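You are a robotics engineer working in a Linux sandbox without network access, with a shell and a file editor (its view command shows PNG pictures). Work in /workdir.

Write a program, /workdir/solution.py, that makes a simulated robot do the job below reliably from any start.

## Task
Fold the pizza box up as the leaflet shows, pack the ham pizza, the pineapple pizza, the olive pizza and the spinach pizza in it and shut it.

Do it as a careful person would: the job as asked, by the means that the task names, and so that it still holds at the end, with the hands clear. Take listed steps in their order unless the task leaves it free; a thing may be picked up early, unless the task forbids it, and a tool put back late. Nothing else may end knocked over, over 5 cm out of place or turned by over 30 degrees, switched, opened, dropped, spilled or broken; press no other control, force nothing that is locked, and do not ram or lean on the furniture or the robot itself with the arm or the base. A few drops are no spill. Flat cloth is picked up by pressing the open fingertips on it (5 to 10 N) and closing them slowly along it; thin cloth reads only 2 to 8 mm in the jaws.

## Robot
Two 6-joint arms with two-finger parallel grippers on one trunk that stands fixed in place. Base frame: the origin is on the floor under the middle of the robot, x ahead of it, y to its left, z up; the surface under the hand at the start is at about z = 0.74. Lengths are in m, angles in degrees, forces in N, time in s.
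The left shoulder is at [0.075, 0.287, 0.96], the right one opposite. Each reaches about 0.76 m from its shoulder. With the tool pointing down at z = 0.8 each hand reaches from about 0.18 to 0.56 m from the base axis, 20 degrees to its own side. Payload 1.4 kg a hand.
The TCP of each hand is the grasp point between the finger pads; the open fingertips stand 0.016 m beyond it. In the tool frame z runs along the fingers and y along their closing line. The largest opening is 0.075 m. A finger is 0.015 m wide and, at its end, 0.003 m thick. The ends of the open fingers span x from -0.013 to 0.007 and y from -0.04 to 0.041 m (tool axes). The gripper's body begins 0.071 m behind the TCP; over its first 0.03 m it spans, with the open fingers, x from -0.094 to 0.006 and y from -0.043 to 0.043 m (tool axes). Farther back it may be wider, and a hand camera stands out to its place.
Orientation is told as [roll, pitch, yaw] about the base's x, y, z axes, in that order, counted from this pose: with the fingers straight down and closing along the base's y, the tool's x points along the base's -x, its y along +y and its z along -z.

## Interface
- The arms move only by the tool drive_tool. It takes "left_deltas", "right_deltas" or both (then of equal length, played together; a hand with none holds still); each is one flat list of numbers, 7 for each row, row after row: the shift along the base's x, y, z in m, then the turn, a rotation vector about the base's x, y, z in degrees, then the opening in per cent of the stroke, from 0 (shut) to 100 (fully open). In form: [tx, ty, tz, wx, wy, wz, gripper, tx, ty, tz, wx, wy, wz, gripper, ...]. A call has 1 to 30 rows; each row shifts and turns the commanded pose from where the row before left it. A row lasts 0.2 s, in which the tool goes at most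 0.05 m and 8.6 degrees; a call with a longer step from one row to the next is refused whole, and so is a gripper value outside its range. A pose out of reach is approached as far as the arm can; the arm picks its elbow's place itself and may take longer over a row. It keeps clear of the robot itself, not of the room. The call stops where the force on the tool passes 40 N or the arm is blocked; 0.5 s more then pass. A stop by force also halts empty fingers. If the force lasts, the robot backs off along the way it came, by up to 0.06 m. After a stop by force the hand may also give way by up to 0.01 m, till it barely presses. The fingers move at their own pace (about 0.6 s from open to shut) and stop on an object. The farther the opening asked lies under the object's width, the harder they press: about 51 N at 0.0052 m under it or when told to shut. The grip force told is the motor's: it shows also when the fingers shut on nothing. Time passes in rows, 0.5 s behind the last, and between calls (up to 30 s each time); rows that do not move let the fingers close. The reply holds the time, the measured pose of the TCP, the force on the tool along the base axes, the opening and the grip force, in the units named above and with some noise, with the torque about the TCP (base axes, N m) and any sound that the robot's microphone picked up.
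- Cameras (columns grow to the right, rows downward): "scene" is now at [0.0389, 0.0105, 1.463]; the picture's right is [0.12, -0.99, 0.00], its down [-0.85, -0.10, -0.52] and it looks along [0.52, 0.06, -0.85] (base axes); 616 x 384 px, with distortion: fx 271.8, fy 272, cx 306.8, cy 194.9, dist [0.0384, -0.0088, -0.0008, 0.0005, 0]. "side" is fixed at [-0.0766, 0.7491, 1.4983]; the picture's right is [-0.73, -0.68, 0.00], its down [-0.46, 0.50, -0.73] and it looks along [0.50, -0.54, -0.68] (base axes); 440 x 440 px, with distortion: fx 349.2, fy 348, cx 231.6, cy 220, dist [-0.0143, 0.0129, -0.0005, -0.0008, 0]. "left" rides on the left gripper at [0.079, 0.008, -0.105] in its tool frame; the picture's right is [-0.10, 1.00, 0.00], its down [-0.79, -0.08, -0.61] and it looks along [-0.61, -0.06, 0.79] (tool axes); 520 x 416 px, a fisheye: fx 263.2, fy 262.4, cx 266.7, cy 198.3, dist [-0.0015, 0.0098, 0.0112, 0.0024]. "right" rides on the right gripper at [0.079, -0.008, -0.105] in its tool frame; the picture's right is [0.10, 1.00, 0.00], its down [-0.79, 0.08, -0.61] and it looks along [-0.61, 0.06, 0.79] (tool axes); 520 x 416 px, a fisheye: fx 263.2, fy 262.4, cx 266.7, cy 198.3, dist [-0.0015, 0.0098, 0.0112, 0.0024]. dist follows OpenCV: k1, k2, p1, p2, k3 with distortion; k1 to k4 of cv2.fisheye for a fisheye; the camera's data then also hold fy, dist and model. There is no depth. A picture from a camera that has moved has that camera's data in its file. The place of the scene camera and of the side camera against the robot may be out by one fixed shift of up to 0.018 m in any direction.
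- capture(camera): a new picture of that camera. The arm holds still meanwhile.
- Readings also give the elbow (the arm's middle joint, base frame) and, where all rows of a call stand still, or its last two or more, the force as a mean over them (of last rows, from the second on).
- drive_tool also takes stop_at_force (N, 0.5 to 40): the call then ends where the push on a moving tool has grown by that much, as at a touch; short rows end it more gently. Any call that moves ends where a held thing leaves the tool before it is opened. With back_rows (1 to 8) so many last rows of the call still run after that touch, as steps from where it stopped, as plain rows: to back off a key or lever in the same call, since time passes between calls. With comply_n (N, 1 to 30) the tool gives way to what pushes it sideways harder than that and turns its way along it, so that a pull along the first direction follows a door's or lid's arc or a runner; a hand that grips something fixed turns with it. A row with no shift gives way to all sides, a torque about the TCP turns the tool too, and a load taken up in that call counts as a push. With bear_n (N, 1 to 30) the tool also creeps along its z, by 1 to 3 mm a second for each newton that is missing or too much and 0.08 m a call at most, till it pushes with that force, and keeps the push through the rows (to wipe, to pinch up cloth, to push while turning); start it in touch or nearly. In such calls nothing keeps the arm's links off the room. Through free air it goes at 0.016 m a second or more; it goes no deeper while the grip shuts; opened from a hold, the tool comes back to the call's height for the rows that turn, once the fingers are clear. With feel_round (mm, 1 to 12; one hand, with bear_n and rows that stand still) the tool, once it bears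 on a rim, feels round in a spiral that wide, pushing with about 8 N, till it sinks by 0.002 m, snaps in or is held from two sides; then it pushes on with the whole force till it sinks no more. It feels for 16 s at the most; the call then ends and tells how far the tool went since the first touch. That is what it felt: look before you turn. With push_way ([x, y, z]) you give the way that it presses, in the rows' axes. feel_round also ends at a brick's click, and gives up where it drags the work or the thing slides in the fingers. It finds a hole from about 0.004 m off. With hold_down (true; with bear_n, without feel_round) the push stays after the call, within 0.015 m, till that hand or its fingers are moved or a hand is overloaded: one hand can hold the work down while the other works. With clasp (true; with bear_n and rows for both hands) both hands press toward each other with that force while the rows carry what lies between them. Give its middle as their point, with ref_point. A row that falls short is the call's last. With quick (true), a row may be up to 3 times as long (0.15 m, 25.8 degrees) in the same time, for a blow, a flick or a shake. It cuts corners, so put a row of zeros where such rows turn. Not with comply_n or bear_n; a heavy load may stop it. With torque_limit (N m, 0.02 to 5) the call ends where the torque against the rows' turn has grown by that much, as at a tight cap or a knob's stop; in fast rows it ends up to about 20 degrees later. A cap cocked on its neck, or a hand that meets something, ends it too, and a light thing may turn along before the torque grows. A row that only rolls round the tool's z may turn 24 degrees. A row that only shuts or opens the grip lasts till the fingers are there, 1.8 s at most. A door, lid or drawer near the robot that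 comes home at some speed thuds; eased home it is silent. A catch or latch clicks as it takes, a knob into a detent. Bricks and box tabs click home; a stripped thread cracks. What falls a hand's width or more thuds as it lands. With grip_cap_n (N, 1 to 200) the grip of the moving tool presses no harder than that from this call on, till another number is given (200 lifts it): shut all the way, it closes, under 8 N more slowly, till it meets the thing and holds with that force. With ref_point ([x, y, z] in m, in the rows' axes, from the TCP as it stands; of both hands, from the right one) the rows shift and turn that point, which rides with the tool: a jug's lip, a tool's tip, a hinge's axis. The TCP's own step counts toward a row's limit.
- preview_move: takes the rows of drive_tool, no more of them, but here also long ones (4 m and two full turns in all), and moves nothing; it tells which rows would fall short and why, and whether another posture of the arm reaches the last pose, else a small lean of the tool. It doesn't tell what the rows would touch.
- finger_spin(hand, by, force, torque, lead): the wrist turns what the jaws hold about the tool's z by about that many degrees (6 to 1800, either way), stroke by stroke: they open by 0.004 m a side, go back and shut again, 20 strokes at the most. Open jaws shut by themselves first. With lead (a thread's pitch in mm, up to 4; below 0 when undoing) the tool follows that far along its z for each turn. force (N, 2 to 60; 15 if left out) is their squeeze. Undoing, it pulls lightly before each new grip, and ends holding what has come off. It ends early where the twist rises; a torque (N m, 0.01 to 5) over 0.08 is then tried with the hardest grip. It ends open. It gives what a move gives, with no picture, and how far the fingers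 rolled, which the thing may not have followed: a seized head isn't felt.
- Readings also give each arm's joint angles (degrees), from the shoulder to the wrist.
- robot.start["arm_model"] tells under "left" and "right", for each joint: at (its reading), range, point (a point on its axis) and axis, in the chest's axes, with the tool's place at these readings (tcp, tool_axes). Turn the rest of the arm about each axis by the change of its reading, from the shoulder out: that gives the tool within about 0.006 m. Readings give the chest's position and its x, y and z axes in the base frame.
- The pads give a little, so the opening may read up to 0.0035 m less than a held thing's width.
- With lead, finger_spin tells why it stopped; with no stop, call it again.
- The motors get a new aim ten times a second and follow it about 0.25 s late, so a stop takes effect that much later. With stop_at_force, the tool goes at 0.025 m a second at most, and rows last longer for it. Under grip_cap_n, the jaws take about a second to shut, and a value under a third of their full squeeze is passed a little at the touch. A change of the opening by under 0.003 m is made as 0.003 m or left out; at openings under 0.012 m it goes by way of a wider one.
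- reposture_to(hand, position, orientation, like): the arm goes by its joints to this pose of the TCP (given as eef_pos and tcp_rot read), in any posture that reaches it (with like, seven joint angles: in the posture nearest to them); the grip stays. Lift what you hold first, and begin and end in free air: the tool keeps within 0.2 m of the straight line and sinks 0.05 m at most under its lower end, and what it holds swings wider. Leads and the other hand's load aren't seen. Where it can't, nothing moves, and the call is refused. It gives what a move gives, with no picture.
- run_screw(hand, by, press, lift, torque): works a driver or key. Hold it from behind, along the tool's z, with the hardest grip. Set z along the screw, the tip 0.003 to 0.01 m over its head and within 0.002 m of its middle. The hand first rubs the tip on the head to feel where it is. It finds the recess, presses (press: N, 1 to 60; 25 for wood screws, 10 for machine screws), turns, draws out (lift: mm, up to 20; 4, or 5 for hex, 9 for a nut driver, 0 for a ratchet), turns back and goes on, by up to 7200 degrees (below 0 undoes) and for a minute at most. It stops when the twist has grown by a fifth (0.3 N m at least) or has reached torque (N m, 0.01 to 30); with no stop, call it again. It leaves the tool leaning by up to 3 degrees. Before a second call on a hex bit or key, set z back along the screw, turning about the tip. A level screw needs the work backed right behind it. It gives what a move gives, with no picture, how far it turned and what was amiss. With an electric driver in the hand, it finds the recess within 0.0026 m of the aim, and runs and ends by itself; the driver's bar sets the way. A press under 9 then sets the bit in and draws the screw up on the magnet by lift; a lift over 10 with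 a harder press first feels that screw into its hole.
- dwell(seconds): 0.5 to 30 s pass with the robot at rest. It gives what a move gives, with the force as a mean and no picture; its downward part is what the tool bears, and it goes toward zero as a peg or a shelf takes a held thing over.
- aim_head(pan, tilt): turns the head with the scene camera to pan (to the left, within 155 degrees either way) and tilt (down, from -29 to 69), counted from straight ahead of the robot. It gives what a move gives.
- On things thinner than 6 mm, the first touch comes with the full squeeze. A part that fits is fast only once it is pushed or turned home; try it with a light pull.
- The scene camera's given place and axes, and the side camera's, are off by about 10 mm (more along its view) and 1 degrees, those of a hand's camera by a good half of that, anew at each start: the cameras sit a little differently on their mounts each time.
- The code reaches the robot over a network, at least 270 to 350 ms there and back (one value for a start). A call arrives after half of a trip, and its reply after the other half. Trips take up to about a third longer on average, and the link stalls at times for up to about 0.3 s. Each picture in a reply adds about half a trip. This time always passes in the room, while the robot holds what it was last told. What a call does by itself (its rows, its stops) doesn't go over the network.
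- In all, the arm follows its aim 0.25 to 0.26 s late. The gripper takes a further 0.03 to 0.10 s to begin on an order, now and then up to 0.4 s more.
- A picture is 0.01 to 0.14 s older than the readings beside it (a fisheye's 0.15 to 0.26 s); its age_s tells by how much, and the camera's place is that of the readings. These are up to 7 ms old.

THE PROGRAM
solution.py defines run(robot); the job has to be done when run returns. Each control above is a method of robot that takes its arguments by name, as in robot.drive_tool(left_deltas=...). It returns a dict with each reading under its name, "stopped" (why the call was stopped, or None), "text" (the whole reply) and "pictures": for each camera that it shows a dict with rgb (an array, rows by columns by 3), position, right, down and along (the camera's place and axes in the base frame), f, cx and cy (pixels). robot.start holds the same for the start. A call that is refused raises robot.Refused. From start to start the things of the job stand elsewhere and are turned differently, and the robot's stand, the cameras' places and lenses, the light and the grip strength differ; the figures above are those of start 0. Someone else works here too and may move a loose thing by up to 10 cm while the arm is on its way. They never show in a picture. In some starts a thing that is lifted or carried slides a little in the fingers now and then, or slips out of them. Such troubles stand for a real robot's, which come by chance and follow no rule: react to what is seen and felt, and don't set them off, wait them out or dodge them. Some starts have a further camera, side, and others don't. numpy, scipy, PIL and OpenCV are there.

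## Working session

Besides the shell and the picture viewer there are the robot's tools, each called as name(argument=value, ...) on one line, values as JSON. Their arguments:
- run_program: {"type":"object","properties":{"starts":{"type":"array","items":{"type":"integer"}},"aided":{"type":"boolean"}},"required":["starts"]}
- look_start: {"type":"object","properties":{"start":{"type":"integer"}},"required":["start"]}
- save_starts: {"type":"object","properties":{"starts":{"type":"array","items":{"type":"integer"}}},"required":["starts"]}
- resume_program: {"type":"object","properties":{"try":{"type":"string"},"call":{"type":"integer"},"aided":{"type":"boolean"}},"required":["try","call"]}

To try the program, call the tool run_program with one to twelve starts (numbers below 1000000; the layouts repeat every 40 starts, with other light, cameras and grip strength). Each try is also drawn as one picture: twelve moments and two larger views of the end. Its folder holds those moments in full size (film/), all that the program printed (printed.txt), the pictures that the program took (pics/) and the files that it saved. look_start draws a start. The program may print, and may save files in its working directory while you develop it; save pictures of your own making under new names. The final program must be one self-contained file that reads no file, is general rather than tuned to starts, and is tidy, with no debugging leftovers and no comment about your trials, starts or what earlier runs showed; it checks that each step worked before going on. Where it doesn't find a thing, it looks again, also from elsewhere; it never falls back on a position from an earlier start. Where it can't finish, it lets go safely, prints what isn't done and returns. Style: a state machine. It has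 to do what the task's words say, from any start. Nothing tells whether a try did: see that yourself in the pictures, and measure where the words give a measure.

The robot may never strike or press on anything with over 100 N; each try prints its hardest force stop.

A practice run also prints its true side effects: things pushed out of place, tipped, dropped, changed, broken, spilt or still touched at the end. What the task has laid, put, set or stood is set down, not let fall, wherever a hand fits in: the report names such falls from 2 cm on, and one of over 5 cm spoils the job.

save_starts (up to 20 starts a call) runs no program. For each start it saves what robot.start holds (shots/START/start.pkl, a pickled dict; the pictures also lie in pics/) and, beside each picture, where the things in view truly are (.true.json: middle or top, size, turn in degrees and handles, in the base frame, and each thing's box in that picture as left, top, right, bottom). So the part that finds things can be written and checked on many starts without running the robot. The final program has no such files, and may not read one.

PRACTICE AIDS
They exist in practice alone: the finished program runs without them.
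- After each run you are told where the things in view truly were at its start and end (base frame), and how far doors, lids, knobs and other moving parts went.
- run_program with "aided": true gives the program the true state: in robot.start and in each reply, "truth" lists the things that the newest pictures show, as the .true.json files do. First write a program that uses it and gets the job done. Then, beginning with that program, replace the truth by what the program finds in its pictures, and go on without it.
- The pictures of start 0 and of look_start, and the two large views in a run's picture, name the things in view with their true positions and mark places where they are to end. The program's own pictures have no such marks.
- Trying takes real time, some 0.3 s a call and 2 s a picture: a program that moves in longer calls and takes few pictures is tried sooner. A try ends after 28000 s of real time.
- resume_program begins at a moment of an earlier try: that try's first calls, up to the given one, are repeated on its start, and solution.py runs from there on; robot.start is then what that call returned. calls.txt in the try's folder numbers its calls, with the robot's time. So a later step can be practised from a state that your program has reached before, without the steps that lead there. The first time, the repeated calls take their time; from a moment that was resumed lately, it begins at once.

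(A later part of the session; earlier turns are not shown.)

```bash
cd /workdir; ls; ls fin src tools 2>/dev/null; wc -l fin/* src/*
```

```text
build.sh
exp.py
fin
pics
runs
shots
solution.py
src
start0
tmp
tools
fin:
a_base.py
b_box.py
c_vision.py

src:
dev0.py
dev1.py
dev2.py
motion.py

tools:
cam.py
data.py
flatfit.py
fric.py
gapcmd.py
ident.py
jl.py
kin.py
kinfit.py
lay.py
mont.py
mosaic.py
pics.py
reach.py
sag.py
t1.py
t2.py
tab.py
tips.py
vis.py
  102 fin/a_base.py
  102 fin/b_box.py
  254 fin/c_vision.py
   57 src/dev0.py
   94 src/dev1.py
  221 src/dev2.py
  132 src/motion.py
  962 total
```

```bash
cd /workdir; cat fin/a_base.py fin/b_box.py
```

```text
"""Fold a pizza box from its flat blank, pack four pizzas in it and shut it.

Lengths are in mm, angles in degrees, forces in N. The box frame lies on the table under the middle
of the box's floor, with u toward the lid, v to the left and z up.
"""
from dataclasses import dataclass, field, replace

import cv2
import numpy as np
from scipy.ndimage import gaussian_filter1d
from scipy.spatial.transform import Rotation

HANDS = ('left', 'right')
TABLE = 740.0
OPEN = 75.0
UP = np.array([0.0, 0.0, 1.0])
DOWN = np.diag([-1.0, 1.0, -1.0])
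DEGREE = np.pi / 180


def sin(degrees):
    return np.sin(degrees * DEGREE)


def cos(degrees):
    return np.cos(degrees * DEGREE)


def vec(*parts):
    return np.array(parts, float)


def unit(vectors):
    return vectors / (np.linalg.norm(vectors, axis=-1, keepdims=True) + 1e-9)


def rotation(degrees):
    return cv2.Rodrigues(np.asarray(degrees, float) * DEGREE)[0]


def turn_of(matrix):
    return Rotation.from_matrix(matrix).as_rotvec(degrees=True)


def yaw(degrees):
    return rotation((0, 0, degrees))


def pitch(degrees):
    return rotation((0, degrees, 0))


def lean(toward, degrees):
    """The turn that tips the upright toward a level direction."""
    return rotation(vec(-toward[1], toward[0], 0) * degrees)


# ---------------------------------------------------------------- the arms

JOINTS = [0, 1, 3, 4, 5, 6]
STIFFNESS = vec(80, 80, 80, 10, 10, 10) * 1000 * DEGREE ** 2
FRICTION = vec(0.33, 1.05, 0.85, 0.55, 0.55, 0.55)
SAG = vec(-0.04, 0.08, -0.35, 0, 0, 0)


class Chain:
    """Kinematics of one arm."""

    def __init__(self, model, chest):
        self.rest = np.array(model['at'])[JOINTS]
        self.limits = np.array(model['range'], float)[JOINTS].T
        self.points = 1000 * (np.array(model['point'])[JOINTS] + chest)
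        self.axes = unit(np.array(model['axis'])[JOINTS])
        self.tcp = 1000 * (np.array(model['tcp']) + chest)
        self.tool = Rotation.from_matrix(np.array(model['tool_axes']).T).as_matrix()

    def forward(self, joints, point=np.zeros(3)):
        """Place of a point of the tool, the tool's axes, and how both move with each joint."""
        turn, shift = np.eye(3), np.zeros(3)
        points, axes = np.empty((6, 3)), np.empty((6, 3))
        for i in range(6):
            points[i], axes[i] = turn @ self.points[i] + shift, turn @ self.axes[i]
            turn = turn @ rotation(self.axes[i] * (joints[i] - self.rest[i]))
            shift = points[i] - turn @ self.points[i]
        tool = turn @ self.tool
        place = turn @ self.tcp + shift + tool @ point
        return place, tool, np.vstack([np.cross(axes, place - points).T * DEGREE, axes.T])

    def inverse(self, place, tool, joints, point=np.zeros(3), limits=None):
        """Joint angles for a pose, found from a guess, and by how much they miss it."""
        weight = vec(1, 1, 1, 1.75, 1.75, 1.75)
        for _ in range(30):
            at, axes, rates = self.forward(joints, point)
            error = np.r_[place - at, turn_of(tool @ axes.T)] * weight
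            if np.linalg.norm(error) < 0.1:
                break
            rates = rates * weight[:, None]
            step = rates.T @ np.linalg.solve(rates @ rates.T + 0.006 * np.eye(6), error)
            joints = joints + step * min(1.0, 23 / np.abs(step).max())
            if limits is not None:
                joints = np.clip(joints, *limits)
        return joints, np.linalg.norm(error)


# ---------------------------------------------------------------- the box

CARD = 3.0


def both_sides(name, parent, outline):
    mirrored = [(u, -v) for u, v in outline]
    return {'left ' + name: (parent.format('left'), outline), 'right ' + name: (parent.format('right'), mirrored)}


# Each panel of the blank: the panel that it hangs on, and its outline, beginning with its hinge.
PANELS = {
    'floor': (None, [(-89, -94), (-89, 94), (89, 94), (89, -94)]),
    **both_sides('side', 'floor', [(-86, 94), (86, 94), (86, 142), (-86, 142)]),
    **both_sides('front ear', '{} side', [(-86, 140), (-86, 97), (-146, 97), (-146, 131), (-126, 140)]),
    **both_sides('back ear', '{} side', [(86, 140), (86, 97), (141, 97), (141, 131), (121, 140)]),
    'front wall': ('floor', [(-89, -95), (-89, 95), (-137, 95), (-137, -95)]),
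    'wall top': ('front wall', [(-137, -91.5), (-137, 91.5), (-144.5, 91.5), (-144.5, -91.5)]),
    'inner wall': ('wall top', [(-144.5, -91), (-144.5, 91), (-191, 88), (-191, -88)]),
    'back wall': ('floor', [(89, -94.5), (89, 94.5), (137, 94.5), (137, -94.5)]),
    'lid': ('back wall', [(137, -90.5), (137, 90.5), (305, 90.5), (305, -90.5)]),
    **both_sides('wing', 'lid', [(297, 90.5), (143, 90.5), (152, 107), (168, 120), (186, 130), (283, 130)]),
    'flap': ('lid', [(305, -86.5), (305, 86.5), (345.5, 74), (345.5, -74)]),
}
NAMES = list(PANELS)
SLOTS = [((-82.7, 35), (-82.7, 68)), ((-82.7, -35), (-82.7, -68))]
CUT, INSIDE, OUTSIDE, SLOT = range(4)


class Blank:
    """The panels as a hinged body, with the edges, creases and slots that pictures show of it."""

    def __init__(self):
        self.outlines = [np.array([(u, v, 0) for u, v in outline], float) for _, outline in PANELS.values()]
        self.parents = [NAMES.index(parent) if parent else 0 for parent, _ in PANELS.values()]
        self.outward = []
        for corners in self.outlines:
            normals = unit(np.cross(np.roll(corners, -1, 0) - corners, UP))
            self.outward.append(normals * np.sign(normals[0] @ (corners[0] - corners.mean(0))))
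        self.carries = np.eye(len(NAMES), dtype=bool)
        for k in range(1, len(NAMES)):
            self.carries[k] |= self.carries[self.parents[k]]
        marks = [(0, SLOT, vec(*a, 0), vec(*b, 0), vec(1, 0, 0)) for a, b in SLOTS]
        for k, corners in enumerate(self.outlines[1:], 1):
            for i, (a, b) in enumerate(zip(corners, np.roll(corners, -1, 0))):
                pieces = round(np.linalg.norm(b - a) / 28)
                kinds = (INSIDE, OUTSIDE) if i == 0 else () if self.bears_hinge(k, (a + b) / 2) else (CUT,)
                cuts = np.linspace(a, b, pieces + 1)
                marks += [(k, kind, *ends, self.outward[k][i]) for kind in kinds for ends in zip(cuts, cuts[1:])]
        self.panel, self.kind, starts, ends, self.across = map(np.array, zip(*marks))
        self.points = np.linspace(0.92 * starts + 0.08 * ends, 0.08 * starts + 0.92 * ends, 8, axis=1)

    def bears_hinge(self, k, point):
        return any(abs((point - self.outlines[j][0]) @ self.outward[j][0]) < 0.5
                   for j in range(1, len(NAMES)) if self.parents[j] == k)

    def pose(self, origin, axes, folds):
        """Turn and shift that take each panel from the blank to its place, and the hinges' points and axes."""
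        turns, shifts, pivots, hinges = [axes], [origin + UP * CARD / 2], [], []
        for k in range(1, len(NAMES)):
            turn, shift = turns[self.parents[k]], shifts[self.parents[k]]
            hinge = np.cross(UP, self.outward[k][0])
            pivots.append(turn @ self.outlines[k][0] + shift)
            hinges.append(turn @ hinge)
            turns.append(turn @ rotation(hinge * folds[k - 1]))
            shifts.append(pivots[-1] - turns[-1] @ self.outlines[k][0])
        return np.array(turns), np.array(shifts), np.array(pivots), np.array(hinges)

    def crossings(self, turns, shifts, eye, points):
        """For each panel, the share of the way from the eye to each point at which it is met, or infinity."""
        shares = []
        for turn, shift, corners, normals in zip(turns, shifts, self.outlines, self.outward):
            start, way = (eye - shift) @ turn, (points - eye) @ turn
            share = -start[2] / (way[..., 2] + 1e-9)
            inside = ((start + share[..., None] * way) @ normals.T < (corners * normals).sum(1) + 0.5).all(-1)
            shares.append(np.where(inside & (share > 0), share, np.inf))
        return np.array(shares)

    def marks(self, turns, shifts, eye):
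        """Points along each mark, the way across it, whether the eye sees them, and how the mark looks."""
        turn, above = turns[self.panel], turns[np.array(self.parents)[self.panel], :, 2]
        points = np.einsum('mij,mkj->mki', turn, self.points) + shifts[self.panel, None]
        face, across, to_eye = turn[:, :, 2], np.einsum('mij,mj->mi', turn, self.across), eye - points.mean(1)
        bend = (face * above).sum(1)
        corner = (face + above) / np.maximum(1 + bend, 0.6)[:, None]
        near_face = face * (np.sign((face * to_eye).sum(1)) * ((across * to_eye).sum(1) < 0))[:, None]
        kind = self.kind[:, None]
        points += CARD / 2 * np.select([kind == CUT, kind == INSIDE, kind == OUTSIDE], [near_face, corner, -corner], 0.5 * face)[:, None]
        shares = self.crossings(turns, shifts, eye, points)
        own = np.nonzero(self.kind == CUT)[0]
        shares[self.panel[own], own] = np.inf
        seen = shares.min(0) > 0.998
        seen[(self.kind == OUTSIDE) & (bend > 0.8) & (face[:, 2] > 0.5)] = False
        alone = np.isinf(self.crossings(turns, shifts, eye, points.mean(1) + 6 * across).min(0))
        on_wood = (self.kind == CUT) & alone & (np.abs(face[:, 2]) > 0.7)
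        faint = (self.kind == INSIDE) & (bend > 0.9)
        return points, across, seen, on_wood, faint


BLANK = Blank()
```

```bash
cd /workdir; cat fin/c_vision.py
```

```text
# ---------------------------------------------------------------- pictures

PLATFORM = (165.0, 880.0)
FINGERTIPS = np.array([(6, -39.5, 16), (6, 39.5, 16)], float)
FINGER_SHADE = np.array([(-0.06, -0.03), (0.04, -0.05), (0.6, 0.6), (0.79, 0.75), (0.79, 2), (-0.6, 2), (-0.6, 0.92), (-0.06, 0.92)])


class Picture:
    """One picture with its lens, its light and its hue, which tells card from wood."""

    def __init__(self, name, data, arm=None):
        self.name, self.rgb = name, np.asarray(data['rgb'])
        self.fisheye, self.lens = data['model'] == 'fisheye', np.array(data['dist'], float)
        self.matrix = np.array([(data['f'], 0, data['cx']), (0, data['fy'], data['cy']), (0, 0, 1)], float)
        self.eye = 1000 * np.array(data['position'])
        self.axes = Rotation.from_matrix(np.array([data['right'], data['down'], data['along']]).T).as_matrix()
        self.arm, self.joints = arm, arm and arm.read_joints
        tcp, tool = arm.chain.forward(self.joints)[:2] if arm else (np.zeros(3), np.eye(3))
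        self.mount = (self.eye - tcp) @ tool, tool.T @ self.axes
        self.colour = np.log(cv2.GaussianBlur(self.rgb.astype(np.float32), (0, 0), 0.7) + 4)
        self.light, self.hue = self.colour.mean(2), self.colour @ np.float32([1, -1.35, 0.35])
        self.clear = np.ones(self.light.shape, np.float32)

    def project(self, points):
        x, y, z = np.moveaxis((points - self.eye) @ self.axes, -1, 0)
        k = self.lens
        if self.fisheye:
            off = np.hypot(x, y) + 1e-9
            angle = np.minimum(np.arctan2(off, z), 1.6)
            scale = angle * np.polyval([*k[3::-1], 1], angle ** 2) / off
            flat = np.stack([x * scale, y * scale], -1)
        else:
            a, b = x / np.maximum(z, 1), y / np.maximum(z, 1)
            square = np.minimum(a * a + b * b, 3)
            scale = np.polyval([k[4], k[1], k[0], 1], square) + 2 * k[2] * b + 2 * k[3] * a
            flat = np.stack([a * scale + k[3] * square, b * scale + k[2] * square], -1)
        return flat * self.matrix.diagonal()[:2] + self.matrix[:2, 2]

    def rates(self, points):
        """How far points move in the picture for each mm along x, y and z."""
        return np.swapaxes(self.project(points[:, None] + np.eye(3)) - self.project(points)[:, None], 1, 2)

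    @staticmethod
    def sample(layer, pixels):
        flat = pixels.reshape(len(pixels), -1, 2).astype(np.float32)
        return cv2.remap(layer, flat, None, cv2.INTER_LINEAR).reshape(pixels.shape[:-1] + layer.shape[2:])

    def shade_fingers(self, tips):
        along = tips[1] - tips[0]
        down = vec(-along[1], along[0])
        self.clear[:] = 1
        for tip, outward in zip(tips, (-along, along)):
            cv2.fillPoly(self.clear, [np.int32(tip + FINGER_SHADE @ [outward, down])], 0)

    def fingertip(self, guess):
        """The top of the dark finger near a pixel, or None."""
        corner = np.int32(guess) - 32
        patch = np.exp(self.light[corner[1]:corner[1] + 64, corner[0]:corner[0] + 64])
        patch = cv2.resize(patch, None, fx=4, fy=4, interpolation=cv2.INTER_CUBIC)
        dark, bright = np.percentile(patch, [3, 70])
        disc = cv2.getStructuringElement(cv2.MORPH_ELLIPSE, (13, 13))
        labels = cv2.connectedComponents(cv2.morphologyEx(np.uint8(patch < (dark + bright) / 2), cv2.MORPH_OPEN, disc))[1]
        rows, columns = np.nonzero(labels == np.bincount(labels[-1], minlength=2)[1:].argmax() + 1)
        if dark > 0.7 * bright or len(rows) == 0 or rows[0] == 0:
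            return None
        return corner + vec(columns[rows < rows[0] + 12].mean() + 0.5, rows[0]) / 4 - 0.5

    def lines(self, pixels, normals, weights, scale, on_wood, faint, reach):
        """Offsets and strengths of the four best lines that run beside each mark."""
        steps = np.arange(-reach - 5, reach + 5.1, 0.5)
        grid = pixels[:, :, None] + steps[:, None] * normals[:, None, None]
        weights = weights[:, :, None] / weights.sum(1)[:, None, None]
        light, hue, clear = ((self.sample(layer, grid) * weights).sum(1) for layer in (self.light, self.hue, self.clear))

        def slope(profile, width, order):
            return gaussian_filter1d(profile, 2 * width, order=order) * (2 * width) ** order

        sharp = np.maximum(np.abs(slope(light, 1, 1)) / 0.03, slope(light, 1.2, 2) / 0.018)
        soft = np.where(scale[:, None] > 0.8, slope(light, 2.2, 2), slope(light, 1.3, 2)) / 0.007
        wood = np.maximum(slope(hue, 1.5, 1), 0) / 0.008 + 0.4 * np.minimum(sharp, 2)
        response = np.select([faint[:, None], on_wood[:, None]], [soft, wood], sharp)
        usable = cv2.erode(np.uint8(clear > 0.99), np.ones((1, 11), np.uint8))[:, 10:-10] > 0
        before, here, after = response[:, 9:-11], response[:, 10:-10], response[:, 11:-9]
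        peaks = np.where(usable & (here > before) & (here >= after), np.maximum(here, 0), 0)
        places = steps[10:-10] + 0.25 * (before - after) / np.minimum(before - 2 * here + after, -1e-6)
        best = np.argsort(-peaks)[:, :4]
        strength = peaks ** 2 / (1 + peaks ** 2)
        return np.take_along_axis(places, best, 1), np.take_along_axis(strength, best, 1), strength.sum(1) / (2 * reach)


def match(rows, offsets, strengths, noise, weights, mean, spread):
    """Beam search for the choice of lines that agrees best with one state; gives its score, mean and spread."""
    scores, means, spreads = np.zeros(1), mean[None], spread[None]
    for i in np.argsort(-strengths[:, 0] * weights):
        gain = spreads @ rows[i]
        variance = gain @ rows[i] + noise[i] ** 2
        misses = offsets[i] - (means @ rows[i])[:, None]
        odds = strengths[i] * np.exp(-0.5 * misses ** 2 / variance[:, None]) / np.sqrt(2 * np.pi * variance[:, None])
        gains = np.log(np.c_[odds + 1e-9, np.full(len(odds), 0.4)])
        settled = variance < 3 * noise[i] ** 2
        gains[settled[:, None] & (gains < gains.max(1, keepdims=True))] = -np.inf
        totals = (scores[:, None] + weights[i] * gains).ravel()
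        keep = np.argsort(-totals)[:60]
        keep = keep[totals[keep] > totals[keep[0]] - 12]
        old, line = np.divmod(keep, gains.shape[1])
        share = (line < odds.shape[1]) / variance[old]
        scores = totals[keep]
        means = means[old] + gain[old] * (share * misses[old, np.minimum(line, odds.shape[1] - 1)])[:, None]
        spreads = spreads[old] - share[:, None, None] * gain[old, :, None] * gain[old, None, :]
    return scores[0], means[0], spreads[0]


# ---------------------------------------------------------------- what is known

BOX, FOLDS, SHAKE = np.arange(3), np.arange(3, 17), np.arange(17, 23)
MOUNT = {'scene': np.arange(23, 29), 'left': np.arange(29, 35), 'right': np.arange(35, 41)}
OFFSET = {'left': np.arange(41, 47), 'right': np.arange(47, 53)}
DOUBT = vec(30, 30, 5, *[1] * 14, 1.5, 1.5, 1.5, 0.4, 0.4, 0.4, 15, 15, 18, 1.2, 1.2, 1.2,
            *[5, 5, 7, 0.7, 0.7, 0.7] * 2, *[1, 1.5, 2, 2.5, 2, 2] * 2)


@dataclass
class Fit:
    score: float
    state: np.ndarray
    spread: np.ndarray
    found: np.ndarray
    sought: np.ndarray

    def share(self, *panels):
        """The share of the marks in view that were found, of these panels or of all."""
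        chosen = [NAMES.index(name) for name in panels] or slice(None)
        return self.found[chosen].sum() / max(self.sought[chosen].sum(), 2.0)


class Belief:
    """Kalman filter over the box's place and folds, the cameras' mounts and the offsets of the joints."""

    def __init__(self):
        self.state, self.spread = np.zeros(len(DOUBT)), np.diag(DOUBT ** 2)

    def __getitem__(self, panel):
        return self.state[FOLDS[NAMES.index(panel) - 1]]

    def frame(self, state=None):
        x, y, heading = (self.state if state is None else state)[BOX]
        return vec(x, y, TABLE), yaw(heading)

    def reset(self, entries, values, doubt):
        self.state[entries] = values
        self.spread[entries], self.spread[:, entries] = 0, 0
        self.spread[entries, entries] = np.square(doubt)

    def expect(self, panel, angle, doubt):
        self.reset(FOLDS[[NAMES.index(panel) - 1]], angle, doubt)

    def loosen(self, entries, doubt):
        self.spread[entries, entries] += np.square(doubt)

    def place(self, picture, state=None):
        """Put the camera where the state has it; gives, for each entry, the turn and shift of the view."""
        state = self.state if state is None else state
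        turns, shifts = np.zeros((len(state), 3)), np.zeros((len(state), 3))
        mount, tcp, tool = MOUNT[picture.name], np.zeros(3), np.eye(3)
        if picture.arm:
            offset = OFFSET[picture.name]
            tcp, tool, rates = picture.arm.chain.forward(picture.joints + state[offset])
            tcp, tool = tcp + state[SHAKE[:3]], rotation(state[SHAKE[3:]]) @ tool
            turns[offset], turns[SHAKE[3:]] = rates[3:].T * DEGREE, np.eye(3) * DEGREE
            shifts[offset], shifts[SHAKE[:3]] = rates[:3].T, np.eye(3)
            shifts -= np.cross(turns, tcp)
        picture.eye = tcp + tool @ (picture.mount[0] + state[mount[:3]])
        picture.axes = tool @ rotation(state[mount[3:]]) @ picture.mount[1]
        turns[mount[3:]] = tool.T * DEGREE
        shifts[mount] = np.r_[tool.T, -np.cross(turns[mount[3:]], picture.eye)]
        picture.tips = tcp + FINGERTIPS @ tool.T
        return -turns, -shifts

    def correct(self, rows, misses, noise):
        gain = np.linalg.solve(rows @ self.spread @ rows.T + noise ** 2 * np.eye(len(rows)), rows @ self.spread).T
        self.state = self.state + gain @ misses
        self.spread = self.spread - gain @ rows @ self.spread

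    def sight_fingertips(self, pictures):
        """Learn how a hand's camera sits from where its pictures show the open fingertips."""
        picture, mount = pictures[0], MOUNT[pictures[0].name]
        self.place(picture)
        guesses = picture.project(picture.tips)
        seen = [[tip for tip in (each.fingertip(guess) for each in pictures) if tip is not None] for guess in guesses]
        if not all(seen):
            return False
        turns, shifts = self.place(picture)
        rows = np.zeros((2, 2, len(self.state)))
        for row, tip, rates in zip(rows, picture.tips, picture.rates(picture.tips)):
            row[:, mount] = rates @ (shifts[mount] + np.cross(turns[mount], tip)).T
        self.correct(rows.reshape(4, -1), np.ravel([np.median(tips, 0) for tips in seen] - guesses), 0.7)
        return True

    def measure(self, picture, state, reach):
        """The marks that a state puts in view: how they move with the state, and the lines beside them."""
        turns, shifts = self.place(picture, state)
        origin, axes = self.frame(state)
        panel_turns, panel_shifts, pivots, hinges = BLANK.pose(origin, axes, state[FOLDS])
        turns[BOX[2]], turns[FOLDS] = UP * DEGREE, hinges * DEGREE
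        shifts[BOX], shifts[FOLDS] = [(1, 0, 0), (0, 1, 0), np.cross(origin, UP) * DEGREE], np.cross(pivots, hinges) * DEGREE
        points, across, seen, on_wood, faint = BLANK.marks(panel_turns, panel_shifts, picture.eye)
        if picture.arm:
            picture.shade_fingers(picture.project(picture.tips))
        pixels = picture.project(points)
        rise = (PLATFORM[1] - points[..., 2]) / (picture.eye[2] - points[..., 2])
        seen &= (picture.sample(picture.clear, pixels) > 0.99) & (points[..., 0] + np.clip(rise, 0, 1) * (picture.eye[0] - points[..., 0]) > PLATFORM[0])
        along = pixels[:, -1] - pixels[:, 0]
        length = np.linalg.norm(along, axis=1) * seen.mean(1)
        use = (seen.sum(1) >= 4) & (length > 4)
        if use.sum() < 6:
            return None
        points, pixels, seen, length, along, panel = points[use], pixels[use], seen[use], length[use], unit(along[use]), BLANK.panel[use]
        middles = (points * seen[..., None]).sum(1) / seen.sum(1)[:, None]
        normals = along[:, ::-1] * (1, -1)
        pulls = np.einsum('mi,mij->mj', normals, picture.rates(middles))
        outward = np.where((pulls * across[use]).sum(1) < 0, -1, 1)[:, None]
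        normals, pulls = normals * outward, pulls * outward
        rows = pulls @ shifts.T + np.cross(middles, pulls) @ turns.T
        rows[:, FOLDS] *= BLANK.carries[panel, 1:]
        scale = np.linalg.norm(pulls, axis=1)
        offsets, strengths, clutter = picture.lines(pixels, normals, seen, scale, on_wood[use], faint[use], reach)
        apart = picture.project(middles) - picture.project(middles)[:, None]
        twins = (np.abs((apart * normals[:, None]).sum(2)) < 3) & (np.abs((apart * along[:, None]).sum(2)) < 0.6 * length[:, None]) & (np.abs(along @ along.T) > 0.9)
        weights = np.minimum(length / 14, 1) / np.maximum(twins.sum(1), 1)
        return panel, rows, offsets, strengths, np.hypot(0.5, 0.8 * scale), weights, clutter

    def fit(self, picture, guess=None):
        """The state that explains a picture best, sought near a guess."""
        prior = self.state if guess is None else guess
        state, reach = prior, 8
        marks = self.measure(picture, state, reach)
        if marks:
            reach = int(np.clip(2.2 * np.sqrt(np.percentile(((marks[1] @ self.spread) * marks[1]).sum(1), 90)), 8, 36))
        for reach in ([reach] if reach < 12 else [reach, 8]) + [8]:
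            marks = self.measure(picture, state, reach)
            if not marks:
                return Fit(-np.inf, prior, self.spread, np.zeros(len(NAMES)), np.zeros(len(NAMES)))
            panel, rows, offsets, strengths, noise, weights, clutter = marks
            odds = strengths / (clutter[:, None] + 0.02)
            score, change, spread = match(rows, offsets, odds, noise, weights, prior - state, self.spread)
            state = state + change
        hits = (strengths * (np.abs(offsets - (rows @ change)[:, None]) < 2 * noise[:, None])).max(1)
        return Fit(score, state, spread, *(np.bincount(panel, each, len(NAMES)) for each in (weights * np.minimum(hits / 0.5, 1), weights)))

    def accept(self, fit):
        self.state, self.spread = fit.state.copy(), (fit.spread + fit.spread.T) / 2
        self.reset(SHAKE, 0, DOUBT[SHAKE])
```

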